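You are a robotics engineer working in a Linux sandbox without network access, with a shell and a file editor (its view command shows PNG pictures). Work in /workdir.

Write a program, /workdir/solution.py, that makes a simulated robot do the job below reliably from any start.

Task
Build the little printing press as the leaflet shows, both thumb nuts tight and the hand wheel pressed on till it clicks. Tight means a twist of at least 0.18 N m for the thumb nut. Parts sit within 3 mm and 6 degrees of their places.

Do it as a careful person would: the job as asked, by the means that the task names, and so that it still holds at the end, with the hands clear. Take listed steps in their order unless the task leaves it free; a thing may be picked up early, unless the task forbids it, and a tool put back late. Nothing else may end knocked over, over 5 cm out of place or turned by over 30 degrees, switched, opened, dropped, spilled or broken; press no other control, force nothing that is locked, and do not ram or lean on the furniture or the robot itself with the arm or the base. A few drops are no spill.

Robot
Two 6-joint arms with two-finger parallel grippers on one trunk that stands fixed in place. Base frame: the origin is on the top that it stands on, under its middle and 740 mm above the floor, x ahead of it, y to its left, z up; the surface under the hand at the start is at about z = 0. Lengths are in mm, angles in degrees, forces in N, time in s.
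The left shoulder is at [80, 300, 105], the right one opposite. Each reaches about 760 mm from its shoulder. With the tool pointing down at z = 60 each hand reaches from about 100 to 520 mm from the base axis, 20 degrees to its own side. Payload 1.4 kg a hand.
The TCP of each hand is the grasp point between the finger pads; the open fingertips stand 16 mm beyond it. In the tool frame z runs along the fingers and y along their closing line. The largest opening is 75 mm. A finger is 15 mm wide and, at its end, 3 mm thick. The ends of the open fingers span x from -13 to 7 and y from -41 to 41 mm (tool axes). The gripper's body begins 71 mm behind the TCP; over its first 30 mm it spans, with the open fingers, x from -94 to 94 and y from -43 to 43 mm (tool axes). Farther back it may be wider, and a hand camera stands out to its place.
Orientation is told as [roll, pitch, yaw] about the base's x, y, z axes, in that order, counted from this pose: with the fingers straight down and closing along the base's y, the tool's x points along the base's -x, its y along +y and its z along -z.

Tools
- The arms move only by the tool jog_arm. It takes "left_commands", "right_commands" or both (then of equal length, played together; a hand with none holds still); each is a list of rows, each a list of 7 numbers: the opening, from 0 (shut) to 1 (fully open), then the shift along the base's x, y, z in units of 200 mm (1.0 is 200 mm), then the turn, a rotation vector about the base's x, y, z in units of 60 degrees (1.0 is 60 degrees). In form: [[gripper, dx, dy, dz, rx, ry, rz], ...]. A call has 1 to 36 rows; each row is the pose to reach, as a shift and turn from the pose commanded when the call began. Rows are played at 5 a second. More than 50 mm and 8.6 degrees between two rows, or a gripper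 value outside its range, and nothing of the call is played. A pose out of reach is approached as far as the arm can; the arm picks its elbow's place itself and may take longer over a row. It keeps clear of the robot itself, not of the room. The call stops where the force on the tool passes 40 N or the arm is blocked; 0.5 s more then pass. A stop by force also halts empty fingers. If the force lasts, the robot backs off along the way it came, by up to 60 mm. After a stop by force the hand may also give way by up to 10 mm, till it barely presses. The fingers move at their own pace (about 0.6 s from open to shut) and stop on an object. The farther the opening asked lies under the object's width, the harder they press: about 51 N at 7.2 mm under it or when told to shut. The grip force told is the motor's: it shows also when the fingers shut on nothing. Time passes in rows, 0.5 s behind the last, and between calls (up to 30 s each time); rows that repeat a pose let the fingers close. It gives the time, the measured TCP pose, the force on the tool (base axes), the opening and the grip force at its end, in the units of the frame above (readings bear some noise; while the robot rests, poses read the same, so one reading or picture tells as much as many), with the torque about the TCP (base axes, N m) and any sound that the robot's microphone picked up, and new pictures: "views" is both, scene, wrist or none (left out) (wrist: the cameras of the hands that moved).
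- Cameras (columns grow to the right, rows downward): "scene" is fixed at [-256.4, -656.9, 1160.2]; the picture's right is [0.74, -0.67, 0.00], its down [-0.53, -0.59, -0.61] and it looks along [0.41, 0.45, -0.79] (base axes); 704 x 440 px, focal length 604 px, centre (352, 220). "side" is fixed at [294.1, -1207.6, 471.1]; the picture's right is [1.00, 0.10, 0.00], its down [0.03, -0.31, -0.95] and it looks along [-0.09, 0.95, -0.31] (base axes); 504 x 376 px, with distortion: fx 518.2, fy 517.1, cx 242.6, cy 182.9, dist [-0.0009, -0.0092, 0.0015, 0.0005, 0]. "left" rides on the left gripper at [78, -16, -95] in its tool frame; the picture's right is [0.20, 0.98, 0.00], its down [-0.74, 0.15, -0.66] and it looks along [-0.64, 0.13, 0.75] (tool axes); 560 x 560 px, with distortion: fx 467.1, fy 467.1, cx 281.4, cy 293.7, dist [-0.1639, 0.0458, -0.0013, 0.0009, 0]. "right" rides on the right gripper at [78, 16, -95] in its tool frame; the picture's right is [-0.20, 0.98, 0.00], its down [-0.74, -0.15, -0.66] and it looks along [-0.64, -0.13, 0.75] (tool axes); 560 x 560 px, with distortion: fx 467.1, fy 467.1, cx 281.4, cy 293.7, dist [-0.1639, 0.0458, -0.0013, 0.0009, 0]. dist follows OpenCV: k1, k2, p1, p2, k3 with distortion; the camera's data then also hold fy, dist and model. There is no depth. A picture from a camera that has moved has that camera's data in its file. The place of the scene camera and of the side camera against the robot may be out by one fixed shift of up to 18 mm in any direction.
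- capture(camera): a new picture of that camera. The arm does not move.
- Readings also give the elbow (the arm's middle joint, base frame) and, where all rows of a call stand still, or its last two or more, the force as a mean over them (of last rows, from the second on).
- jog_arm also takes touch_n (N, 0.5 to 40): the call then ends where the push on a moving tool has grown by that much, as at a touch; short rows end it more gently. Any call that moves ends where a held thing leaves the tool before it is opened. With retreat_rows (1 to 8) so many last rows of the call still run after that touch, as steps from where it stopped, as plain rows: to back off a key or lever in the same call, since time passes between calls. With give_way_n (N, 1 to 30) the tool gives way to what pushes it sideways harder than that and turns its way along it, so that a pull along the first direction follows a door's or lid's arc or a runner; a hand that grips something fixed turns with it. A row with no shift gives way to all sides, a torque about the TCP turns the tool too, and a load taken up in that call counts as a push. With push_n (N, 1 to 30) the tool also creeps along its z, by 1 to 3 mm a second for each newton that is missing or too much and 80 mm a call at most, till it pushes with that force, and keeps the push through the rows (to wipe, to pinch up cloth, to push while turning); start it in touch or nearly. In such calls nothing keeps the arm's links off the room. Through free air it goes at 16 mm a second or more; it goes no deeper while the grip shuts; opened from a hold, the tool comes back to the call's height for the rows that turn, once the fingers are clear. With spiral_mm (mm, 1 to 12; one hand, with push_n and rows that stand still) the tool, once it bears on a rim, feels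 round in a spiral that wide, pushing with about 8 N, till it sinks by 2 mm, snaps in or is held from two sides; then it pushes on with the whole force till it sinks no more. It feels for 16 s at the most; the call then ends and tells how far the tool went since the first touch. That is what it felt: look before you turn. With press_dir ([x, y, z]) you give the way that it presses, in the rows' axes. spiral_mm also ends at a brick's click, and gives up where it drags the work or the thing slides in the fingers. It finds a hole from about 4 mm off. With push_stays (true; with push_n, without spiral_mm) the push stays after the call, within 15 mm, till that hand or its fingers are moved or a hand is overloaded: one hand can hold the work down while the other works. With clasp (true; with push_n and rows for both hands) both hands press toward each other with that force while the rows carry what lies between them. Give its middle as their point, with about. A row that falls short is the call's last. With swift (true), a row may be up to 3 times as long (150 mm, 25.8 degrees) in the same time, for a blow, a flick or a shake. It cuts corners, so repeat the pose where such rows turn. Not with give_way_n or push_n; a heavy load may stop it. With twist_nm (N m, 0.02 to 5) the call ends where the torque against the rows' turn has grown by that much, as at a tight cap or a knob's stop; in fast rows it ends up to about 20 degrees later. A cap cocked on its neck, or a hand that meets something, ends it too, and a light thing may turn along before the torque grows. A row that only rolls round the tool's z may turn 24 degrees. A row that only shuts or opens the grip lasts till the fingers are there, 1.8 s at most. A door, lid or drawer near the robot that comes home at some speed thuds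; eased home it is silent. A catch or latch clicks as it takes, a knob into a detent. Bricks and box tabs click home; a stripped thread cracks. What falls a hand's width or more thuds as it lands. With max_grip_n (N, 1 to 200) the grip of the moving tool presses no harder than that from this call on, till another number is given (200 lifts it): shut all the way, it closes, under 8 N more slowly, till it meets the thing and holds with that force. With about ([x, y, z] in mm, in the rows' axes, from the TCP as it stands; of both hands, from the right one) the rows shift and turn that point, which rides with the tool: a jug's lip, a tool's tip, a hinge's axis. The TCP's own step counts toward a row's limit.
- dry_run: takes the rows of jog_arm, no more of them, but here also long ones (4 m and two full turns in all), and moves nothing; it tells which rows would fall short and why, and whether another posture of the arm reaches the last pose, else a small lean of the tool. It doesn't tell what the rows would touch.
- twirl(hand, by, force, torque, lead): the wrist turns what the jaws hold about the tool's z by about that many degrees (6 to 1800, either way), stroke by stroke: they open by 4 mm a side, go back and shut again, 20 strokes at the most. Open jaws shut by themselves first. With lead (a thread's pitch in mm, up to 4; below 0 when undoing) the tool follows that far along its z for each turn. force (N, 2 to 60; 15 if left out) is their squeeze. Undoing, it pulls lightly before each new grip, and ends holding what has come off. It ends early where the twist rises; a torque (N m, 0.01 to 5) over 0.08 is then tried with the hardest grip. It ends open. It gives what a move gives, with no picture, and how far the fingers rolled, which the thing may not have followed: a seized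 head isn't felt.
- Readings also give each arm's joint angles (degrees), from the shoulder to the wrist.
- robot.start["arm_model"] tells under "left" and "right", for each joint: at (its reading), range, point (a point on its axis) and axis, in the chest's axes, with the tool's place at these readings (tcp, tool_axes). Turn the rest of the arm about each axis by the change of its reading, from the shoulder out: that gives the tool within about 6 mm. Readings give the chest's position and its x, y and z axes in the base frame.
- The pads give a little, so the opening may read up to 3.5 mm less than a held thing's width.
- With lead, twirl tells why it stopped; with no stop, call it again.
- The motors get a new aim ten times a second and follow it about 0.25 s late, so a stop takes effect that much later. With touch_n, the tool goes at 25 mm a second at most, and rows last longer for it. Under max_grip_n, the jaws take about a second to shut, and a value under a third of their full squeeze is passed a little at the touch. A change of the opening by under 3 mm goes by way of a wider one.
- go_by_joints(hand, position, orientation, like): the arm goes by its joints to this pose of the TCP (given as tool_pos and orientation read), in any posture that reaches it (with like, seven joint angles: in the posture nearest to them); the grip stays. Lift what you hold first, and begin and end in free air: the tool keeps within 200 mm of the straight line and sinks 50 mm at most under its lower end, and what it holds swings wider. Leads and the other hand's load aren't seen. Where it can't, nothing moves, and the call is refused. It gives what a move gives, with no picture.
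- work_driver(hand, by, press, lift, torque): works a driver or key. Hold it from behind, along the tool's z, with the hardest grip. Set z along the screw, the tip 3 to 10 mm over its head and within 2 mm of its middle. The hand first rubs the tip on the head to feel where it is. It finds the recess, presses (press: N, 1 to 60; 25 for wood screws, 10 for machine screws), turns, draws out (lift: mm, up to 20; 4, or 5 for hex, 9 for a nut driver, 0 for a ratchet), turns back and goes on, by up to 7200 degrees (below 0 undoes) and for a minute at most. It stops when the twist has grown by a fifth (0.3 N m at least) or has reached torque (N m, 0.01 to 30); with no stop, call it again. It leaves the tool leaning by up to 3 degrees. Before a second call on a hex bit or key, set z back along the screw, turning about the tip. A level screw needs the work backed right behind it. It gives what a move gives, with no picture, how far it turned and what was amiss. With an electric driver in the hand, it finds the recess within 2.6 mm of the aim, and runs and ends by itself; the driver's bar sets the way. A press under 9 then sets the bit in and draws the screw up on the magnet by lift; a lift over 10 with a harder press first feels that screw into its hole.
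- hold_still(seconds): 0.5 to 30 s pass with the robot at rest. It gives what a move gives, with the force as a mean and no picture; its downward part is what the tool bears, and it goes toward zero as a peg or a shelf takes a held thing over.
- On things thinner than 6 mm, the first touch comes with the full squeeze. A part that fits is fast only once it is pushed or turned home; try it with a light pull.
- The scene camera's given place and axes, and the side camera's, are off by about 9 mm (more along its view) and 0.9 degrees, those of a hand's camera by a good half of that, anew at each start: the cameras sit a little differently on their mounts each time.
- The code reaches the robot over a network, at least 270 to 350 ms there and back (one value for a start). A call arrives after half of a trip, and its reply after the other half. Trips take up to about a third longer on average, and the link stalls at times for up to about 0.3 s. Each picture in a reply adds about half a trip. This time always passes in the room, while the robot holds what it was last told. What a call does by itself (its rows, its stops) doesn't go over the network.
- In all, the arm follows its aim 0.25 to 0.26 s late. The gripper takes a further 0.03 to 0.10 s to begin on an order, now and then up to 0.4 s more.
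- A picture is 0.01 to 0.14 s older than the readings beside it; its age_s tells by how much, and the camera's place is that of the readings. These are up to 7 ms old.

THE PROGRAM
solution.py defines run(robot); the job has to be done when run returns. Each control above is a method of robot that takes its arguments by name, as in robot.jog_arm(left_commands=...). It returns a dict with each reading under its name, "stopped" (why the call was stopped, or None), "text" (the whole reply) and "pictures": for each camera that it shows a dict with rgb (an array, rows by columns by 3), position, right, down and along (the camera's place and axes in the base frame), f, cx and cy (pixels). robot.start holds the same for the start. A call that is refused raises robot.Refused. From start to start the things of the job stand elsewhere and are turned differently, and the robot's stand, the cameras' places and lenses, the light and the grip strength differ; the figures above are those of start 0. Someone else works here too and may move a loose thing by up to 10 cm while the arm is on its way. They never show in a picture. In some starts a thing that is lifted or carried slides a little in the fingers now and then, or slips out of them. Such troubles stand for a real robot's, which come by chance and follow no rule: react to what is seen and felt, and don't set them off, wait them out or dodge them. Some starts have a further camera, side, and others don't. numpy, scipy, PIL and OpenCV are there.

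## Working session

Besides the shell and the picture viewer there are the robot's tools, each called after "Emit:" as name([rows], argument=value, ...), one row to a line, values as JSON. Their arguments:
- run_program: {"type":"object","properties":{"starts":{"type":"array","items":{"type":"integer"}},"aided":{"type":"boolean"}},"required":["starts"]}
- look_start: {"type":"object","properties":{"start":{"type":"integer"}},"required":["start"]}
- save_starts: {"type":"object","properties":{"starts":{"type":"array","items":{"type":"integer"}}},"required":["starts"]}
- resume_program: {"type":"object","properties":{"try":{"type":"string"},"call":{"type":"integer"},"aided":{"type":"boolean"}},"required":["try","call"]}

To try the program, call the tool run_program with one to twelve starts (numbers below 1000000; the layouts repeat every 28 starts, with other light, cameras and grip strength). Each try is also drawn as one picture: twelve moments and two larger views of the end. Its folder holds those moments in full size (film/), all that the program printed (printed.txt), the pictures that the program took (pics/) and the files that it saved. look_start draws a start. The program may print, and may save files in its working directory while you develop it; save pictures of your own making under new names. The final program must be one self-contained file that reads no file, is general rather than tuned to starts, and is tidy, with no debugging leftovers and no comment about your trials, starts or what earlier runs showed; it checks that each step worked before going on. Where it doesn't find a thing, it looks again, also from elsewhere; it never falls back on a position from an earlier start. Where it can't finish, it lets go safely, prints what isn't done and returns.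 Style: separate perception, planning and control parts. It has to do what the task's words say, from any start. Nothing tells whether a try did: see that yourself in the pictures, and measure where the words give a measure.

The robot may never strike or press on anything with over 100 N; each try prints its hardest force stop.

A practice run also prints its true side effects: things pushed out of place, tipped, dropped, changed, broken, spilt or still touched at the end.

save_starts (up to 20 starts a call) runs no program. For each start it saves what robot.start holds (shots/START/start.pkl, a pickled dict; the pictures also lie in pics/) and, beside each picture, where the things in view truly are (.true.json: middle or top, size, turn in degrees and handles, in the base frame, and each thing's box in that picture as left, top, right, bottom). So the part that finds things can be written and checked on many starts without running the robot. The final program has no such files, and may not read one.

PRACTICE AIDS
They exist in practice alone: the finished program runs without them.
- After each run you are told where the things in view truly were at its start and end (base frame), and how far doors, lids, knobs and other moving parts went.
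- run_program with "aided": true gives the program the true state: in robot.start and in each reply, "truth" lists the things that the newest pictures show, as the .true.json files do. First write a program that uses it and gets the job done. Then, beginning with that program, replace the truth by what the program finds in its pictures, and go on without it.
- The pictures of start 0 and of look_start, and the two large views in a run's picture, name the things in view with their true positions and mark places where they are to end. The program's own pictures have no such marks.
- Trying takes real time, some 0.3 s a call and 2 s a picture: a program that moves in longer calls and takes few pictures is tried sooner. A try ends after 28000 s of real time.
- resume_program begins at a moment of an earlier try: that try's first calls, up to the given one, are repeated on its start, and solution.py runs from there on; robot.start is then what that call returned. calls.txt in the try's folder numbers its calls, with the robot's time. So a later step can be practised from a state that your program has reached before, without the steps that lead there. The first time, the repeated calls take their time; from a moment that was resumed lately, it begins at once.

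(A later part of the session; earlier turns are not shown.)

```bash
cd /workdir; cat src/p00_geometry.py src/p10_kinematics.py src/p15_shapes.py src/p16_parts.py
```

```text
"""Builds the little printing press with a two-armed robot.

The file has three parts. PERCEPTION places each hand camera against the grid of
the work board and fits solid models of the parts to the pictures. PLANNING
chooses grasps, viewpoints and paths. CONTROL moves the arms and carries out the
leaflet's steps, checking each one. Lengths are in mm; poses are 4 x 4 matrices.
"""
import itertools
from collections import Counter
from contextlib import suppress
from copy import copy
from dataclasses import dataclass, field, replace
from functools import cached_property, lru_cache

import cv2
import numpy as np
from scipy import ndimage
from scipy.spatial import ConvexHull, cKDTree
from scipy.spatial.transform import Rotation

# =============================================================================
# Geometry
# =============================================================================

X, Y, Z = np.eye(3)


def unit(v):
    v = np.asarray(v, float)
    return v / np.maximum(np.linalg.norm(v, axis=-1, keepdims=True), 1e-12)


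def exp_so3(v):
    return cv2.Rodrigues(np.asarray(v, float))[0]


def log_so3(r):
    return Rotation.from_matrix(r).as_rotvec()


def nearest_rotation(m):
    u, _, vt = np.linalg.svd(m)
    return u @ vt


def pose(position=(0, 0, 0), rotation=None):
    t = np.eye(4)
    t[:3, 3] = position
    if rotation is not None:
        t[:3, :3] = rotation
    return t


def shift(x=0.0, y=0.0, z=0.0):
    return pose((x, y, z))


def turn(axis, degrees):
    return pose(rotation=exp_so3(unit(axis) * np.radians(degrees)))


def twist(v):
    """The pose made of a shift v[:3] and a rotation vector v[3:] (radians)."""
    return pose(v[:3], exp_so3(v[3:]))


def inverse(t):
    return pose(-t[:3, :3].T @ t[:3, 3], t[:3, :3].T)


def apply(t, points):
    return np.asarray(points, float) @ t[:3, :3].T + t[:3, 3]


def difference(a, b):
    """Shift and rotation vector (radians) that lead from pose a to pose b."""
    return np.r_[b[:3, 3] - a[:3, 3], log_so3(b[:3, :3] @ a[:3, :3].T)]


def displaced(t, d):
    """Pose t shifted by d[:3] and turned about its own origin by d[3:]."""
    return pose(t[:3, 3] + d[:3], exp_so3(d[3:]) @ t[:3, :3])


def gap(a, b):
    """Distance (mm) and angle (degrees) between two poses."""
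    d = difference(a, b)
    return float(np.linalg.norm(d[:3])), float(np.degrees(np.linalg.norm(d[3:])))


def between(a, b, u):
    return displaced(a, difference(a, b) * u)


def angle_between(a, b):
    return float(np.degrees(np.arccos(np.clip(unit(a) @ unit(b), -1, 1))))


def swing(a, b):
    """The smallest rotation that takes direction a to direction b."""
    a, b = unit(a), unit(b)
    axis = np.cross(a, b)
    if np.linalg.norm(axis) < 1e-9:
        return np.eye(3) if a @ b > 0 else exp_so3(np.pi * unit(np.cross(a, X if abs(a[0]) < 0.9 else Y)))
    return exp_so3(unit(axis) * np.arccos(np.clip(a @ b, -1, 1)))


def heading(t):
    return float(np.degrees(np.arctan2(t[1, 0], t[0, 0])))


def wrap(angle, period=360.0):
    return (angle + period / 2) % period - period / 2
# =============================================================================
# Kinematics
# =============================================================================

SIDES = {"left": 1, "right": -1}
LINKS = np.array([[0, 0, 0], [20, 0, 0], [0, 0, 264], [-60, 0, 245], [0, 0, 74], [0, 0, 0]], float)
JOINT_AXES = np.array([Z, Y, Y, Y, X, Z])
SPINS = np.cross(np.eye(3), JOINT_AXES[:, None])
JOINT_LIMITS = np.radians([[-140, -88, 2, -88, -88, -118], [140, 118, 175, 88, 88, 118]])
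TCP_OFFSET = np.array([44.0, 0.0, 166.3])
LINK_MASSES = [(1, 1.5, (0, 0, 130)), (2, 1.0, (-54, 0, 122)), (3, 0.5, (0, 0, 55)), (4, 0.4, (0, 0, 35)),
               (5, 0.8, (10, 0, 75))]
TOOL_DOWN = np.diag([-1.0, 1.0, -1.0])
MAX_OPENING = 75.0
STIFFNESS = np.array([80, 80, 80, 10, 10, 10.0])     # of the joints, in N m per radian


def arm_base(hand):
    return np.array([59.9, 300.0 * SIDES[hand], 105.0])


def link_poses(hand, q):
    steps = np.tile(np.eye(4), (6, 1, 1))
    steps[:, :3, :3] += np.sin(q)[:, None, None] * SPINS + (1 - np.cos(q))[:, None, None] * (SPINS @ SPINS)
    steps[:, :3, 3] = LINKS
    steps[0, :3, 3] = arm_base(hand)
    return list(itertools.accumulate(steps, np.matmul))


def forward(hand, q):
    return link_poses(hand, q)[-1] @ pose(TCP_OFFSET)


def backward(hand, tool):
    """Joint angles (elbow up) for one tool pose or many; NaN where the arm is too short."""
    r = tool[..., :3, :3]
    wrist = tool[..., :3, 3] - r @ TCP_OFFSET - arm_base(hand)
    swivel = np.arctan2(wrist[..., 1], wrist[..., 0])
    c, s = np.cos(swivel)[..., None], np.sin(swivel)[..., None]
    ahead, aside = c * r[..., 0, :] + s * r[..., 1, :], c * r[..., 1, :] - s * r[..., 0, :]
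    pitch = (np.arctan2(ahead[..., 2], r[..., 2, 2]) + 0.5) % (2 * np.pi) - 0.5
    out = np.hypot(wrist[..., 0], wrist[..., 1]) - LINKS[1, 0] - LINKS[4, 2] * np.sin(pitch)
    up = wrist[..., 2] - LINKS[4, 2] * np.cos(pitch)
    upper, lower = LINKS[2, 2], np.linalg.norm(LINKS[3])
    cosine = (out ** 2 + up ** 2 - upper ** 2 - lower ** 2) / (2 * upper * lower)
    bend = np.arccos(np.where(np.abs(cosine) < 1, cosine, np.nan))
    shoulder = np.arctan2(out, up) - np.arctan2(lower * np.sin(bend), upper + lower * np.cos(bend))
    elbow = bend + np.arctan2(-LINKS[3, 0], LINKS[3, 2])
    return np.stack([swivel, shoulder, elbow, pitch - shoulder - elbow,
                     -np.arcsin(np.clip(aside[..., 2], -1, 1)), np.arctan2(aside[..., 0], aside[..., 1])], -1)


def joint_margin(q):
    """Degrees left to the nearest joint limit; a nearly straight elbow counts as one."""
    margin = np.degrees(np.minimum(q - JOINT_LIMITS[0], JOINT_LIMITS[1] - q))
    margin[..., 2] = np.minimum(margin[..., 2], (np.degrees(q[..., 2]) - 22) / 2)
    return np.nan_to_num(margin.min(-1), nan=-99.0)


def gravity_torques(links):
    torques = np.zeros(6)
    for link, mass, centre in LINK_MASSES:
        point = apply(links[link], centre)
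        for j in range(1, link + 1):
            lever, axis = (point - links[j][:3, 3]) / 1000, links[j][:3, :3] @ JOINT_AXES[j]
            torques[j] += 9.81 * mass * (lever[0] * axis[1] - lever[1] * axis[0])
    return torques


def thrust(links, point, force):
    """How far the joints have to be commanded past their places to push with a force (N) at a point."""
    levers = [np.cross(link[:3, :3] @ axis, point - link[:3, 3]) / 1000 for link, axis in zip(links, JOINT_AXES)]
    return np.array(levers) @ force / STIFFNESS


def read_pose(reply, hand):
    turned = Rotation.from_euler("xyz", reply[hand + "_orientation"], degrees=True).as_matrix()
    return pose(reply[hand + "_tool_pos"], turned @ TOOL_DOWN)


def camera_mount(start, hand):
    """The nominal pose of a hand's camera in its tool frame."""
    return inverse(read_pose(start, hand)) @ Picture(start["pictures"][hand]).pose
# =============================================================================
# Solid models
# =============================================================================

class Solid:
    """A convex piece with its face planes and its edges, each with the normals of its two faces."""

    def __init__(self, corners, bevel=0.0, paint=None):
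        self.corners, self.bevel, self.paint = np.asarray(corners, float), bevel, paint
        hull = ConvexHull(self.corners)
        _, first, face = np.unique(hull.equations.round(4) + 0.0, axis=0, return_index=True, return_inverse=True)
        self.planes, face = hull.equations[first], face.ravel()
        self.triangles = self.corners[hull.simplices]
        self.edges = [(*self.corners[np.delete(simplex, k)], self.planes[face[i], :3], self.planes[face[j], :3])
                      for i, simplex in enumerate(hull.simplices) for k, j in enumerate(hull.neighbors[i])
                      if face[i] < face[j]]

    def moved(self, t):
        return Solid(apply(t, self.corners), self.bevel, self.paint)


def box(x, y, z, bevel=0.0, paint=None):
    """A box from its ranges; a single number stands for the range from its negative to itself."""
    return Solid(list(itertools.product(*[r if np.ndim(r) else (-r, r) for r in (x, y, z)])), bevel, paint)


def prism(axis, section, span, bevel=0.0, paint=None):
    """A convex section, given in the two other axes, drawn out along axis 0, 1 or 2."""
    return Solid([np.insert(np.array(p, float), axis, s) for p in section for s in span], bevel, paint)


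def circle(radius, centre=(0, 0), sides=32, phase=0.0):
    angles = np.radians(phase) + np.arange(sides) * 2 * np.pi / sides
    return np.c_[np.cos(angles), np.sin(angles)] * radius + centre


def cylinder(axis, radius, span, centre=(0, 0), bevel=0.0, paint=None):
    return prism(axis, circle(radius, centre, 32 if radius > 8 else 16), span, bevel, paint)


def rim(axis, radius, level, facing, centre=(0, 0)):
    """The edges of a round hole in a face that looks along (facing = 1) or against an axis."""
    ring = [np.insert(p, axis, level) for p in circle(radius, centre, 16)]
    normal = np.eye(3)[axis] * facing
    return [(a, b, normal, normal) for a, b in zip(ring, ring[1:] + ring[:1])]


class Shape:
    """A union of convex solids, with points along its edges for fitting and on its skin for clearance."""

    def __init__(self, solids, rims=(), step=1.5, grain=5.0):
        self.solids, self.grain = solids, grain
        self.planes = np.vstack([s.planes for s in solids])
        self.first_plane = np.cumsum([0] + [len(s.planes) for s in solids[:-1]])
        self.corners = np.vstack([s.corners for s in solids])
        self.low, self.high = self.corners.min(0), self.corners.max(0)
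        self.middle = (self.low + self.high) / 2
        self.radius = float(np.linalg.norm(self.corners - self.middle, axis=1).max())
        rows = []
        for k, edges, bevel in [(k, s.edges, s.bevel) for k, s in enumerate(solids)] + [(-1, rims, 0.0)]:
            for a, b, n1, n2 in edges:
                count = max(1, round(np.linalg.norm(b - a) / step))
                points = a + np.outer((np.arange(count) + 0.5) / count, b - a)
                rows.append(np.c_[points, np.tile(np.r_[unit(b - a), n1, n2, bevel, k], (count, 1))])
        rows = np.vstack(rows)
        owner = rows[:, 13].astype(int)
        others = np.where(owner[:, None] == np.arange(len(solids)), np.inf, self.distances(rows[:, :3]))
        rows = rows[(others.min(1) > 0.05) | (owner < 0)]
        self.points, self.tangent, self.n1, self.n2 = np.split(rows[:, :12], 4, axis=1)
        self.bevel, self.owner = rows[:, 12], rows[:, 13].astype(int)
        self.crease = ((self.n1 * self.n2).sum(1) < 0.85) | (self.owner < 0)

    @cached_property
    def skin(self):
        """The corners, and points about one grain apart on all faces."""
        points = [self.corners]
        for a, b, c in np.vstack([s.triangles for s in self.solids]):
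            n = int(max(np.linalg.norm([b - a, c - a, c - b], axis=1)) / self.grain * 1.5) + 1
            i, j = np.triu_indices(n + 1)
            points.append(a + np.outer(i / n, b - a) + np.outer(1 - j / n, c - a))
        points = np.vstack(points)
        points = points[self.distances(points).min(1) > -0.5]
        outward = -np.linalg.norm((points - self.middle) / (self.high - self.low), axis=1)
        points = points[np.argsort(outward, kind="stable")]
        return points[np.sort(np.unique(np.floor(points / self.grain), axis=0, return_index=True)[1])]

    def distances(self, points):
        """For each point and solid: how far outside it lies at least (below 0 inside)."""
        return np.maximum.reduceat(points @ self.planes[:, :3].T + self.planes[:, 3], self.first_plane, axis=1)

    def near_sight(self, eye, points, margin):
        """Whether the lines of sight from the eye to the points pass within a margin of its bounding sphere."""
        rays, offset = points - eye, self.middle - eye
        share = np.clip(rays @ offset / ((rays * rays).sum(-1) + 1e-9), 0, 1)
        return ((share[..., None] * rays - offset) ** 2).sum(-1) < (self.radius + margin) ** 2

    def hides(self, eye, points, swell):
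        """Whether the lines of sight from the eye to the points meet the shape, swollen by so much."""
        hidden = self.near_sight(eye, points, swell)
        if hidden.any():
            toward = self.planes[:, :3] @ (points[hidden] - eye).T
            facing = toward < 0
            at = (swell - self.planes[:, 3] - self.planes[:, :3] @ eye)[:, None] / (toward + 1e-12 * ~facing)
            enter = np.maximum.reduceat(at * facing, self.first_plane)
            leave = np.minimum.reduceat(np.where(facing, 1.0, at), self.first_plane)
            hidden[hidden] = (enter < np.minimum(leave, 1)).any(0)
        return hidden


def block(x, y, z):
    """A box that is only there to be kept clear of."""
    return Shape([box(x, y, z)], step=5000)
# =============================================================================
# The parts of the press, and the robot's own body
# =============================================================================
# The frame's x runs along the rollers, toward the hand wheel; its name plate faces -y.

POST_X, STUD_Y, POST_TOP, STUD_TOP = 46.0, 21.0, 118.0, 134.0
BOTH = (-1, 1)
SAME = (np.eye(4),)
HALF_TURN = (np.eye(4), turn(Z, 180))


@dataclass
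class Grip:
    """A place for the pads: its middle, the closing line, and how far the fingertips pass it.

    A skew grip holds a part by two of its edges: good enough to move it, not to build it in.
    """
    point: tuple
    across: np.ndarray
    width: float
    leads: tuple
    cost: float = 0.0
    skew: bool = False


@dataclass(eq=False)
class Kind:
    """A kind of part. Its seats are poses in the frame, reached along the direction opposite to way_out."""
    name: str
    shape: Shape
    colour: str
    grips: list
    seats: list = ()
    entry: float = 0.0              # distance from the seat at which it first has to be in line
    close_fit: float = None         # distance from the seat at which the close fit begins
    sink: float = 3.0               # how far it sinks into the close fit before it surely is in
    drop: float = 4.0               # distance from the seat at which it may be let go
    guided: bool = True             # whether the frame leads it all the way to its seat
    leeway: tuple = (2.0, 2.0, 2.0)     # how far from its seat it may be found
    slides: bool = False            # whether it lies loose in its seat, so that it can be slid into place
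    lies_on: "Kind" = None          # the flat part that bears it there
    chocks: float = 0.0             # the height of what keeps it from rolling where it is first found
    alike: tuple = HALF_TURN        # turns that leave it as it is
    round_about: np.ndarray = None
    ups: tuple = (Z,)               # its axes that can point up when it rests, the usual one first
    way_out: np.ndarray = field(default_factory=Z.copy)
    marks: float = 0.0              # how far to either side of its middle it stands out most
    lookalikes: tuple = ()          # moves that leave it nearly as it is

    @property
    def middle(self):
        return self.shape.middle

    @property
    def radius(self):
        return self.shape.radius

    @property
    def small(self):
        return self.radius < 40

    @property
    def skim(self):
        """How near the fingertips may come to the ground; for a thin part they touch it."""
        return 0.8 if (self.shape.high - self.shape.low).min() > 5 else -0.6

    @cached_property
    def symmetries(self):
        rolls = SAME if self.round_about is None else [turn(self.round_about, a) for a in range(0, 360, 15)]
        return np.array([roll @ t for roll in rolls for t in self.alike])

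    def standing(self, up):
        """Its pose when it rests at the origin with this axis up."""
        t = pose(rotation=swing(up, Z))
        middle, lowest = apply(t, self.middle), apply(t, self.shape.corners)[:, 2].min()
        return shift(-middle[0], -middle[1], -lowest) @ t

    def nearest(self, t, reference):
        """Pose t, turned in a way that leaves the part as it is, as near as can be to the reference."""
        options = [t @ s for s in self.alike]
        if self.round_about is not None:
            axes = [o[:3, :3] @ self.round_about for o in options]
            options = [pose(o[:3, 3], swing(reference[:3, :3] @ self.round_about, axis) @ reference[:3, :3])
                       for o, axis in zip(options, axes)]
        return min(options, key=lambda o: gap(o, reference)[1])


def frame_shape():
    solids = [box(69.7, 64.8, (0, 11.8), 2.0, "teal"), box(31, (-65.3, -64), (1, 11), 0, "yellow")]
    for a in BOTH:
        x = (a * POST_X - 5.9, a * POST_X + 5.9)
        solids += [box(x, 31.8, (11, 23.8), 0.3, "teal"), box(31.7, (a * 47.4, a * 56.6), (49.6, 57), 1.0)]
        for b in BOTH:
            solids += [box(x, (b * 8.5, b * 31.8), (12, POST_TOP), 1.6, "teal"),
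                       cylinder(2, 2.85, (117, 133.7 if a != b else 123.7), (a * POST_X, b * STUD_Y), 0.7),
                       cylinder(2, 3.9, (11, 50), (a * 25, b * 52))]
    return Shape(solids, step=3.0)


def bearing_solids(height, paint):
    """An H section with a notch for the shaft in its top."""
    floor, solids = height - 11, []
    for x, y in (((-9.4, -6.5), 13.9), ((6.5, 9.4), 13.9), ((-6.5, 6.5), 7.9)):
        solids.append(box(x, y, (0, floor), 0.2, paint))
        ear = np.array([(5.4, floor), (y, floor), (y, height), (7.45, height), (5.4, height - 5)])
        solids += [prism(0, ear * (s, 1), x, 0.2, paint) for s in BOTH]
    return solids


def brass_shape():
    lips = [prism(2, np.array([(6.5, 7.9), (-6.5, 7.9), (6.5, 13)]) * s, (22.7, 22.9), 0, "yellow") for s in BOTH]
    return Shape(bearing_solids(22.9, "yellow") + lips, step=1.0)


def white_shape():
    return Shape([s.moved(shift(z=39.9) @ turn(X, 180)) for s in bearing_solids(39.9, "white")], step=1.2)


def roller_shape(shaft_end, paint):
    return Shape([cylinder(0, 16, (-35.6, 35.6), bevel=2.0, paint=paint),
                  cylinder(0, 5, (-57.6, shaft_end), bevel=0.8)], step=2.0)


def bed_shape():
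    handles = [box(21.8, (s * 83.2, s * 94.9), (5.7, 21.7), 1.5, "black") for s in BOTH]
    return Shape([box(38.9, 94.9, (0, 5.7), 0.8)] + handles, step=2.5)


def bridge_shape():
    bars = [box((s * 36.6, s * 55.4), 31.9, (0, 7.8), 0.3, "teal") for s in BOTH]
    holes = [edge for a in BOTH for b in BOTH for level, facing in ((0, -1), (7.8, 1))
             for edge in rim(2, 3.75, level, facing, (a * POST_X, b * STUD_Y))]
    return Shape(bars + [box(36.6, 12.9, (0, 7.8), 0.3, "teal")], holes, step=2.0)


def nut_shape():
    return Shape([cylinder(2, 12.7, (5.6, 15.7), bevel=0.9, paint="yellow"), cylinder(2, 7.2, (0, 6), paint="yellow")],
                 rim(2, 3.35, 15.7, 1) + rim(2, 3.35, 0, -1), step=1.0)


def wheel_shape():
    return Shape([cylinder(0, 27.4, (8.2, 24.2), bevel=1.4, paint="red"),
                  cylinder(0, 10.8, (0, 9), bevel=0.3, paint="red")], rim(0, 5.3, 0, -1))


def skew_grips(height):
    """Grips over two opposite upright edges of a bearing."""
    lines = [apply(turn(Z, angle), X) for angle in (30, 60, -30, -60)]
    return [Grip((0, 0, height), line, round(np.abs(line) @ (18.8, 27.8, 0)), (7,), 4, skew=True) for line in lines]


FRAME = Kind("frame", frame_shape(), "teal", [], alike=SAME)
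BRASS = Kind("brass bearing", brass_shape(), "yellow",
             [Grip((0, 0, 13), X, 19, (7, 9)), Grip((0, 0, 12), Y, 28, (7,), 1.5), Grip((0, 0, 12), Z, 23, (7,), 3),
              *skew_grips(13)],
             [shift(s * POST_X, 0, 24) for s in BOTH], entry=94, close_fit=94, drop=30, ups=(Z, X, Y, -Z))
STEEL = Kind("steel roller", roller_shape(57.6, "steel"), "steel",
             [Grip((x, 0, 0), Y, 32, (7, 9), abs(x) / 12) for x in (0, 4, -4, 8, -8)],
             [shift(z=41)], entry=82, drop=18, guided=False, chocks=5, round_about=X, marks=38)
BED = Kind("bed", bed_shape(), "black", [Grip((0, 89, 15), Y, 12, (7,)), Grip((0, 89, 15), Y, 12, (5, 3.5), 3)],
           [shift(z=57)], entry=61, close_fit=61, guided=False, leeway=(2, 12, 2), slides=True, marks=89)
PAD = Kind("felt pad", Shape([box(27.9, 64.9, (0, 3.7), 0.5, "red")], step=2.5), "red",
           [Grip((0, y, 2), X, 56, (4, 1.5), y / 30) for y in (0, 15, 25, 35, 45)]
           + [Grip((0, y, 2), X, 56, (1, 0, -1), 7) for y in (48, 56)],
           [shift(z=63)], entry=55, drop=6, guided=False, leeway=(8, 12, 2), slides=True, lies_on=BED,
           alike=HALF_TURN + tuple(shift(z=3.7) @ turn(a, 180) for a in (X, Y)))
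BLACK = Kind("black roller", roller_shape(77.6, "black"), "black",
             [Grip((x, 0, 0), Y, 32, (7, 9), abs(x) / 10) for x in (0, 8, -8, 16, -16)],
             [shift(z=83)], entry=40, guided=False, leeway=(2, 4.5, 2), chocks=5, alike=SAME, round_about=X,
             lookalikes=(turn(Z, 180), shift(20) @ turn(Z, 180), shift(20), shift(-20)))
WHITE = Kind("white bearing", white_shape(), "white",
             [Grip((0, 0, 31), X, 19, (4, 7)), Grip((0, 0, 22), X, 19, (6,), 1), Grip((0, 0, 30), Y, 28, (6, 9), 1.5),
              *skew_grips(30)],
             [shift(s * POST_X, 0, 77.5) for s in BOTH], entry=40.5, close_fit=40.5, drop=12, ups=(Z, X, Y, -Z))
BRIDGE = Kind("bridge", bridge_shape(), "teal",
              [Grip((0, 0, 4), Y, 26, (7, 2.5, 0.5)), Grip((POST_X, 0, 4), Y, 64, (7, 2.5), 3)],
              [shift(z=POST_TOP)], entry=16, close_fit=16,
              alike=HALF_TURN + tuple(shift(z=7.8) @ turn(a, 180) for a in (X, Y)))
NUT = Kind("thumb nut", nut_shape(), "yellow", [Grip((0, 0, 11), Y, 25, (5,))],
           [shift(s * POST_X, -s * STUD_Y, 126) for s in BOTH], entry=8, close_fit=8, sink=1.1,
           leeway=(2, 2, 7.3), alike=SAME, round_about=Z, ups=(Z, -Z, X))
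WHEEL = Kind("hand wheel", wheel_shape(), "red", [Grip((16, 0, 0), Y, 54, (8, 5)), Grip((16, 0, 20), X, 16, (7,), 2.5)],
             [shift(62.5, 0, 83)], entry=17, close_fit=13, sink=6, leeway=(3, 2, 2), chocks=8, alike=SAME,
             round_about=X, ups=(Z, -X), way_out=X, lookalikes=(shift(32.4) @ turn(Z, 180),))
STOCK = [FRAME, BRASS, BRASS, STEEL, BED, PAD, BLACK, WHITE, WHITE, BRIDGE, NUT, NUT, WHEEL]
SEARCH_ORDER = [(FRAME,), (BRIDGE,), (PAD,), (WHEEL,), (BRASS, NUT), (BED,), (BLACK,), (STEEL,), (WHITE,)]


def finger_solids(side):
    """One finger in the tool frame, as four pieces from its tip to its root."""
    levels = [(15.9, (-7.6, 5.1), (0.3, 3.3)), (-12.5, (-28.8, 6.4), (0.3, 7.3)), (-37.4, (-54, 6.0), (2.0, 18.5)),
              (-50, (-81, 5.8), (3.0, 24.2)), (-55, (-105, 6.0), (2.0, 26)), (-70, (-105, 6.5), (0.3, 27))]
    rings = [[(x, side * y, z) for x in xs for y in ys] for z, xs, ys in levels]
    return [Solid(sum(rings[a:b], []), 0.4) for a, b in ((0, 2), (1, 3), (2, 4), (3, 6))]


FINGERS = {side: Shape(finger_solids(side)) for side in BOTH}
FINGERTIPS = {side: Shape(FINGERS[side].solids[:1], step=50, grain=3.5) for side in BOTH}
FINGER_ROOTS = {side: Shape(FINGERS[side].solids[1:], step=50, grain=6.0) for side in BOTH}
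PALM = Shape([box((-96, 8), 43, (-100, -71))], step=50, grain=7.0)
HAND_BACK = Shape([cylinder(2, 32, (-200, -95), (-44, 0)), box((64, 106), 36, (-126, -82)),
                   box((-20, 80), 30, (-136, -108))], step=50, grain=11.0)
HAND_TIPS = [(x, side * y, z) for x, y, z in ((0, 40, 16), (-45, 50, -30), (-100, 60, -60), (100, 30, -90)) for side in BOTH]
ARM_LINKS = {1: Shape([box(34, 40, (-30, 295))], step=50),
             2: Shape([box((-90, 30), 40, (-30, 50)), box((-90, -30), 32, (0, 280))], step=50),
             3: Shape([box((-80, 35), 36, (-35, 110))], step=50)}
ARM_BALLS = {2: [(-60, 0, z) for z in range(40, 250, 35)], 3: [(0, 0, 0), (0, 0, 74), (-45, 0, 74)]}
UPPER_ARM_BALLS = [(-6, 0, z) for z in range(70, 270, 24)]
ARM_BALL_RADIUS = 40.0
ARM_FOOT = Shape([cylinder(2, 44, (-105, 30)), box(38, 102, (-105, -99))], step=50)
MAST = Shape([cylinder(2, 53, (0, 55)), cylinder(2, 45, (0, 115)),
              cylinder(2, 25, (0, 600)).moved(shift(z=100) @ turn(Y, -20))], step=50)
TABLE = block(600, 600, (-20, 0))


def finger_pieces(tool, opening):
    return [(FINGERS[side], tool @ shift(y=side * opening / 2)) for side in BOTH]


def hand_pieces(tool, opening, load=None):
    """The placed shapes of a hand and of its load, which is a shape and its pose in the tool frame."""
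    pieces = [(PALM, tool), (HAND_BACK, tool)] + ([(load[0], tool @ load[1])] if load else [])
    return pieces + [(part[side], tool @ shift(y=side * opening / 2))
                     for part in (FINGERTIPS, FINGER_ROOTS) for side in BOTH]
```

```bash
cd /workdir; cat src/p50_scene.py src/p60_clearance.py src/p62_survey.py src/p67_strokes.py
```

```text
# =============================================================================
# PERCEPTION: the scene
# =============================================================================

@dataclass(eq=False)
class Thing:
    """One part, where it was last seen, whether it is thought to lie there, and the seat that it was put in."""
    kind: Kind
    pose: np.ndarray
    lying: bool = True
    seat: np.ndarray = None

    @property
    def middle(self):
        return apply(self.pose, self.kind.middle)


class Scene:
    """The parts, the fixtures around them, and the bounds of the space that the arms may use."""

    def __init__(self):
        self.things, self.fixtures, self.bounds = [], [], []
        self.rests, self.wood = [], np.zeros((0, 2))     # where parts lay on strips, and where bare strips show
        self.board = np.array([[-np.inf] * 2, [np.inf] * 2])

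    @property
    def frame(self):
        return next(t for t in self.things if t.kind is FRAME)

    def built(self):
        return [t for t in self.things if t.seat is not None]

    def loose(self):
        return [t for t in self.things if t.seat is None and t.kind is not FRAME]

    def neighbours(self, thing):
        """The loose things near a thing, the nearest first."""
        others = [t for t in self.loose() if t.lying and t is not thing]
        gaps = [Obstacles([(thing.kind.shape, thing.pose)]).from_pieces([(t.kind.shape, t.pose)], 120) for t in others]
        return [others[k] for k in np.argsort(gaps) if gaps[k] < 100]

    def missing(self):
        return list((Counter(STOCK) - Counter(t.kind for t in self.things)).elements())

    def place(self, thing, t):
        """Notes a thing's new pose. The frame keeps its front and takes along what is built into it."""
        if thing.kind is FRAME:
            carry = min((t @ s for s in HALF_TURN), key=lambda option: gap(option, thing.pose)[1]) @ inverse(thing.pose)
            for part in [thing] + self.built():
                part.pose = carry @ part.pose
        else:
            thing.pose = thing.kind.nearest(t, thing.pose)

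    def misfit(self, thing):
        """How far a built-in thing lies from its seat along the frame's axes, and by what angle."""
        local = thing.kind.nearest(inverse(self.frame.pose) @ thing.pose, thing.seat)
        return apply(local, thing.kind.middle) - apply(thing.seat, thing.kind.middle), gap(local, thing.seat)[1]

    def inside_board(self, points):
        """How far points lie within the board's edge (below 0 outside)."""
        xy = np.asarray(points)[..., :2]
        return np.minimum(xy - self.board[0], self.board[1] - xy).min(-1)

    def ground(self, points):
        return np.where(self.inside_board(points) > 0, BOARD_TOP, 0.0)

    def beneath(self, thing):
        return [t for t in self.built() if thing.seat is not None and t.kind is thing.kind.lies_on]

    def floor_at(self, thing):
        """The level of the ground at a thing, or of its chocks, or a little over the part that it lies on."""
        if self.beneath(thing):
            return apply(self.frame.pose, thing.seat[:3, 3])[2] + 0.8
        resting = any(kind is thing.kind and gap(t, thing.pose)[0] < 10 for kind, t in self.rests)
        return self.ground(thing.middle) + resting * thing.kind.chocks

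    def on_wood(self, points):
        return cKDTree(self.wood).query(points[..., :2])[0] < 4

    def cast_on(self, pictures, without=()):
        """Notes in each picture what may hide other things in it."""
        for picture in pictures:
            pieces = [(shape, t, 0.0) for shape, t in self.obstacles(without) if picture.meets(shape, t)]
            picture.occluders = picture.robot + pieces

    def obstacles(self, without=()):
        return self.fixtures + [(t.kind.shape, t.pose) for t in self.things if t.lying and t not in without]
# =============================================================================
# PLANNING: clearance, paths and viewpoints
# =============================================================================

FAR = 30.0
STUD_RADIUS = 3.0
ARM_GUARD = 25.0        # the robot itself keeps its arms this far apart


class Obstacles:
    """Placed shapes to keep clear of, with the ground under them if a scene is given."""

    def __init__(self, pieces, scene=None):
        self.scene, self.pieces = scene, [(shape, inverse(t)) for shape, t in pieces]
        corners = [apply(t, shape.corners) for shape, t in pieces]
        self.low = np.array([c.min(0) for c in corners]).reshape(-1, 3)
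        self.high = np.array([c.max(0) for c in corners]).reshape(-1, 3)

    def from_points(self, points, limit=FAR):
        """The least distance of the points from any obstacle, up to a limit."""
        low, high = points.min(0), points.max(0)
        if self.scene is not None and low[2] < limit + BOARD_TOP:
            beside = np.maximum(-self.scene.inside_board(points), points[:, 2] - BOARD_TOP)
            limit = min(limit, low[2], beside.min())
        for k in np.flatnonzero(np.maximum(self.low - high, low - self.high).max(1) < max(limit, 0)):
            shape, into = self.pieces[k]
            local = apply(into, points)
            local = local[np.maximum(shape.low - local, local - shape.high).max(1) < max(limit, 0)]
            if len(local):
                limit = min(limit, shape.distances(local).min())
        return float(limit)

    def from_pieces(self, pieces, limit=FAR):
        """The same for placed shapes; one with a coarse skin keeps a little more distance."""
        for shape, t in pieces:
            slack, middle = max(0.0, 0.6 * shape.grain - STUD_RADIUS), t[:3, :3] @ shape.middle + t[:3, 3]
            reach = shape.radius + max(limit + slack, 0)
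            if (np.maximum(self.low - middle, middle - self.high).max(1) < reach).any() or middle[2] < reach + BOARD_TOP:
                limit = self.from_points(apply(t, shape.skin), limit + slack) - slack
        return limit

    def crowd(self, points, margin):
        """Which of the points lie within a margin of any obstacle."""
        near = points[:, 2] < BOARD_TOP + margin
        for (shape, into), low, high in zip(self.pieces, self.low, self.high):
            close = np.maximum(low - points, points - high).max(1) < margin
            if close.any():
                near[close] |= shape.distances(apply(into, points[close])).min(1) < margin
        return near

    def hide(self, eye, points):
        hidden = np.zeros(len(points), bool)
        for shape, into in self.pieces:
            hidden |= shape.hides(apply(into, eye), apply(into, points), 0.0)
        return hidden


def arm_pieces(arm, q):
    """The placed shapes of a whole arm."""
    links = arm.calibration.links(q)
    pieces = [(ARM_LINKS[k], links[k]) for k in ARM_LINKS]
    pieces += hand_pieces(links[-1] @ pose(TCP_OFFSET), arm.opening, arm.carried)
    return pieces + [(ARM_FOOT, arm.calibration.base @ pose(arm_base(arm.hand)))]


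class Room:
    """What one arm has to keep clear of: the scene, the other arm and its own shoulder."""

    def __init__(self, arm, scene, without=(), other_q=None):
        self.arm = arm
        own_foot = (ARM_FOOT, arm.calibration.base @ pose(arm_base(arm.hand)))
        self.things = Obstacles(scene.obstacles(without))
        self.opaque = Obstacles(scene.obstacles(without) + [own_foot])
        self.obstacles = Obstacles(scene.obstacles(without) + scene.bounds + [own_foot], scene)
        self.other_arm = Obstacles(arm_pieces(arm.other, arm.other.q if other_q is None else other_q))

    def hides(self, eye, points):
        return self.opaque.hide(eye, points) | self.other_arm.hide(eye, points)

    def clearance(self, q, opening, load=None, limit=FAR):
        """The least distance of the arm, its hand and a load from anything."""
        if joint_margin(q) < 0.5:
            return -FAR
        links = self.arm.calibration.links(q)
        pieces = hand_pieces(links[-1] @ pose(TCP_OFFSET), opening, load)
        balls = np.vstack([apply(links[k], ARM_BALLS[k]) for k in ARM_BALLS])
        limit = self.things.from_points(apply(links[1], UPPER_ARM_BALLS), limit + ARM_BALL_RADIUS) - ARM_BALL_RADIUS
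        for obstacles, guard in ((self.obstacles, 0.0), (self.other_arm, ARM_GUARD)):
            limit = obstacles.from_points(balls, limit + guard + ARM_BALL_RADIUS) - ARM_BALL_RADIUS
            limit = obstacles.from_pieces(pieces, limit) - guard
        return Obstacles([(ARM_LINKS[1], links[1])]).from_pieces(pieces, limit)

    def passable(self, path, opening, load, margin):
        """Whether a path keeps the margin, or near its ends as much of it as they have."""
        ends = [self.clearance(q, opening, load, margin) for q in (path[0], path[-1])]
        steps, lengths = resample(self.arm.hand, path, 14.0)
        for k in np.argsort(np.abs(np.arange(len(steps)) % 4 - 1.5), kind="stable"):
            needed = min(margin, ends[0] - 1 + 0.2 * lengths[k], ends[1] - 1 + 0.2 * (lengths[-1] - lengths[k]))
            if self.clearance(steps[k], opening, load, margin) < needed:
                return False
        return True


def sweep(hand, a, b):
    """Roughly how far the farthest point of the hand travels between two postures."""
    distance, angle = gap(forward(hand, a), forward(hand, b))
    return distance + 2.2 * angle


def resample(hand, path, stride):
    """Postures along a path, about a stride apart, and the way covered up to each."""
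    steps, lengths = [path[0]], [0.0]
    for a, b in zip(path, path[1:]):
        length = sweep(hand, a, (a + b) / 2) + sweep(hand, (a + b) / 2, b)
        count = int(length / stride) + 1
        steps += [a + (b - a) * k / count for k in range(1, count + 1)]
        lengths += list(lengths[-1] + length * np.arange(1, count + 1) / count)
    return np.array(steps), np.array(lengths)


def within_limits(q, margin=4.0):
    return np.clip(q, JOINT_LIMITS[0] + np.radians(margin), JOINT_LIMITS[1] - np.radians(margin))


def raised(hand, q, height):
    """The posture with the tool lifted to a height; it leans and draws in as far as it has to."""
    tool = forward(hand, q)
    inward = np.r_[unit((arm_base(hand) - tool[:3, 3])[:2]), 0]
    for draw in range(0, 300, 25):
        higher = backward(hand, pose(max(0.0, height - tool[2, 3]) * Z + draw * inward) @ tool)
        if not np.isnan(higher).any() and joint_margin(within_limits(higher)) > 1:
            return within_limits(higher)
    return q


def within_reach(arm, tool):
    """The posture for a tool pose; the tool leans outward about its TCP if the wrist demands it."""
    axis = unit(np.cross(tool[:3, 3] - arm_base(arm.hand), Z))
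    leans = [displaced(tool, np.r_[0, 0, 0, np.radians(lean) * axis]) for lean in range(0, 30, 2)]
    postures = map(arm.calibration.joints, leans)
    return next((q for q in postures if joint_margin(q) > 2), within_limits(arm.calibration.joints(tool), 1.0))


def plan_path(room, start, goal, opening, load=None):
    """Postures that lead from start to goal without touching anything, or None."""
    if np.isnan(goal).any():
        return None
    hand, rng = room.arm.hand, np.random.default_rng(0)

    @lru_cache(maxsize=None)
    def path(k):
        if k < 6:
            ends, z = [start, goal] * (k > 0), (0, 120, 170, 210, 260, 320)[k]
        else:
            ends, z = [start, within_limits((start + goal) / 2 + rng.normal(0, 0.3, 6)), goal], rng.uniform(150, 300)
        return [start] + [raised(hand, q, z) for q in ends] + [goal]

    options = ((path(k), margin) for margin, count in ((22, 6), (12, 16), (5, 50)) for k in range(count))
    return next((way for way, margin in options if room.passable(way, opening, load, margin)), None)


def reach_cost(arm, tools):
    """For many tool poses at once: inf out of reach, else the more the nearer a joint is to its limit."""
    margin = joint_margin(arm.calibration.joints(tools))
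    into = inverse(arm.calibration.base)
    for corner in ((85, 0, -100), (-80, 0, -85)):
        points = apply(into, tools[..., :3, :3] @ corner + tools[..., :3, 3])
        cramped = np.linalg.norm(points[..., :2] - arm_base(arm.hand)[:2], axis=-1) < 65
        margin = np.where(cramped, -1.0, margin)
    return np.where(margin > 2.5, 5 / np.maximum(margin, 2.5), np.inf)


def shifted(tools, vectors):
    """Many poses, each moved by a vector."""
    moved = np.array(tools)
    moved[..., :3, 3] += vectors
    return moved


@lru_cache(maxsize=None)
def tool_orientations():
    leans = [np.eye(3)] + [turn(apply(turn(Z, a), X), lean)[:3, :3]
                           for lean in (12, 25, 38, 52) for a in range(0, 360, 30)]
    return np.array([lean @ turn(Z, yaw)[:3, :3] @ TOOL_DOWN for lean in leans for yaw in range(0, 360, 15)])


def plan_views(room, point, distances, direction=Z, shun=(), lowest=0.0, see=None):
    """Postures, the best first, from which the hand's camera shows a point clear of the fingers.

    The camera should lie toward direction from the point and away from the directions in shun;
    the TCP stays above lowest; most of the points in see must be in plain sight.
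    """
    arm, mount = room.arm, room.arm.calibration.mount
    rotations = np.tile(tool_orientations(), (len(distances), 1, 1))
    ranges = np.repeat(distances, len(tool_orientations()))
    toward_camera = -rotations @ mount[:3, :3] @ unit((0, -0.24, 1))
    tools = np.tile(np.eye(4), (len(rotations), 1, 1))
    tools[:, :3, :3], tools[:, :3, 3] = rotations, point + toward_camera * ranges[:, None] - rotations @ mount[:3, 3]
    postures = arm.calibration.joints(tools)
    cost = reach_cost(arm, tools) + 6 * (1 - toward_camera @ unit(direction)) + 2.5 * np.abs(np.log(ranges / distances[0]))
    cost += 0.25 * np.nan_to_num(np.abs(postures - arm.q).sum(1))
    for earlier in shun:
        cost += 4 * np.exp((toward_camera @ unit(earlier) - 1) / 0.12)
    cost[(tools[:, 2, 3] < lowest) | (toward_camera[:, 2] < 0.3)] = np.inf
    order = np.argsort(cost)[:np.isfinite(cost).sum()]
    for point in HAND_TIPS:
        order = order[~room.obstacles.crowd(tools[order, :3, :3] @ point + tools[order, :3, 3], 15)]
    in_sight = (k for k in order if see is None or room.hides(apply(tools[k], mount[:3, 3]), see).mean() < 0.3)
    for k in itertools.islice(in_sight, 300):
        if room.clearance(postures[k], MAX_OPENING, arm.carried, 16) > 15:
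            yield postures[k], float(cost[k])
def view_worth(lens, cameras, points):
    """How well a camera at one pose or at each of many shows each point, from 0 to 1."""
    offsets = points - cameras[..., None, :3, 3]
    distance = np.linalg.norm(offsets, axis=-1)
    near, steep = np.clip((560 - distance) / 200, 0, 1), np.clip((-offsets[..., 2] / distance - 0.45) / 0.25, 0, 1)
    return lens.sees(lens.pixels(offsets @ cameras[..., :3, :3]), 20) * near * steep


def shown(picture, points):
    """How well a picture that was taken shows each point."""
    worth = view_worth(picture, picture.pose, points)
    seen = np.flatnonzero(worth)
    worth[seen] *= ~picture.hides(points[seen])
    return worth


@lru_cache(maxsize=None)
def high_postures(count=1500):
    """Postures spread over an arm's reach that hold its hand high and point it more or less down."""
    rng, postures = np.random.default_rng(0), []
    while len(postures) < count:
        q = np.radians(rng.uniform([-95, -50, 35, 45, -35, -105], [95, 44, 130, 83, 35, 105]))
        tool = forward("left", q)
        if 175 < tool[2, 3] < 300 and tool[2, 2] < -0.55:
            postures.append(q)
    return np.array(postures)


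class Survey:
    """Chooses, one after another, the views of an arm that add most to what is seen of some points."""

    def __init__(self, room, points):
        arm = room.arm
        self.room, self.points, self.postures = room, points, high_postures()
        self.cameras = np.array([arm.calibration.tool(q) @ arm.calibration.mount for q in self.postures])
        self.worth = np.vstack([view_worth(arm.lens, cameras, points).astype(np.float32)
                                for cameras in np.array_split(self.cameras, 15)])
        self.checked = set()

    def check(self, k):
        self.checked.add(k)
        arm, q, eye = self.room.arm, self.postures[k], self.cameras[k, :3, 3]
        if self.room.clearance(q, MAX_OPENING, arm.carried, 16) < 15:
            self.worth[k] = 0
        else:
            seen = np.flatnonzero(self.worth[k])
            own = Obstacles(arm_pieces(arm, q)[:2])
            self.worth[k, seen] *= ~(self.room.hides(eye, self.points[seen]) | own.hide(eye, self.points[seen]))

    def next(self, need, least_gain):
        """The next posture, given how much is still needed of each point; None if no view adds enough."""
        way = 1 + 0.12 * np.abs(self.postures - self.room.arm.q).sum(1)
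        gain = np.minimum(self.worth, need).sum(1)
        while gain.max() > least_gain:
            k = int(np.argmax(gain * (gain > least_gain) / way))
            if k in self.checked:
                self.worth[np.linalg.norm(self.cameras[:, :3, 3] - self.cameras[k, :3, 3], axis=1) < 50] = 0
                return self.postures[k]
            self.check(k)
            gain[k] = np.minimum(self.worth[k], need).sum()
        return None
@dataclass
class Strokes:
    """How an arm turns a nut: its tool's pose on the seated nut when a stroke begins, and a stroke's angle."""
    arm: "Arm"
    tool: np.ndarray
    angle: float


def clockwise(axis, degrees):
    """A turn about the z of a pose that tightens a right-hand thread."""
    return axis @ turn(Z, -degrees) @ inverse(axis)


def plan_strokes(rooms, nut, step=10, longest=150):
    """The longest strokes about a nut's axis that an arm can make; the tool leans as little as will do."""
    best, merit = None, -np.inf
    circuit = np.array([turn(Z, -a) for a in range(0, 360, step)])
    grasps = [g for g in grasps_of(NUT) if g.tool[2, 2] < -np.cos(np.radians(46))]
    for grasp, room in itertools.product(sorted(grasps, key=lambda g: g.tool[2, 2]), rooms):
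        arm, tools, cost = room.arm, nut @ circuit @ grasp.tool, 2 * angle_between(grasp.tool[:3, 2], -Z)
        postures = arm.calibration.joints(tools)
        fine = (joint_margin(postures) > 5) & np.isfinite(reach_cost(arm, shifted(tools, 8 * Z)))
        if min(fine.sum() * step, longest) - cost > merit:
            fine = [ok and room.clearance(q, TURNING_OPENING, limit=3) > 1 for ok, q in zip(fine, postures)]
            for first in range(len(fine)):
                angle = min(longest, step * ((fine[first:] + fine[:first] + [False]).index(False) - 1))
                if angle >= 30 and angle - cost > merit:
                    best, merit = Strokes(arm, inverse(nut) @ tools[first], angle), angle - cost
    return best
```

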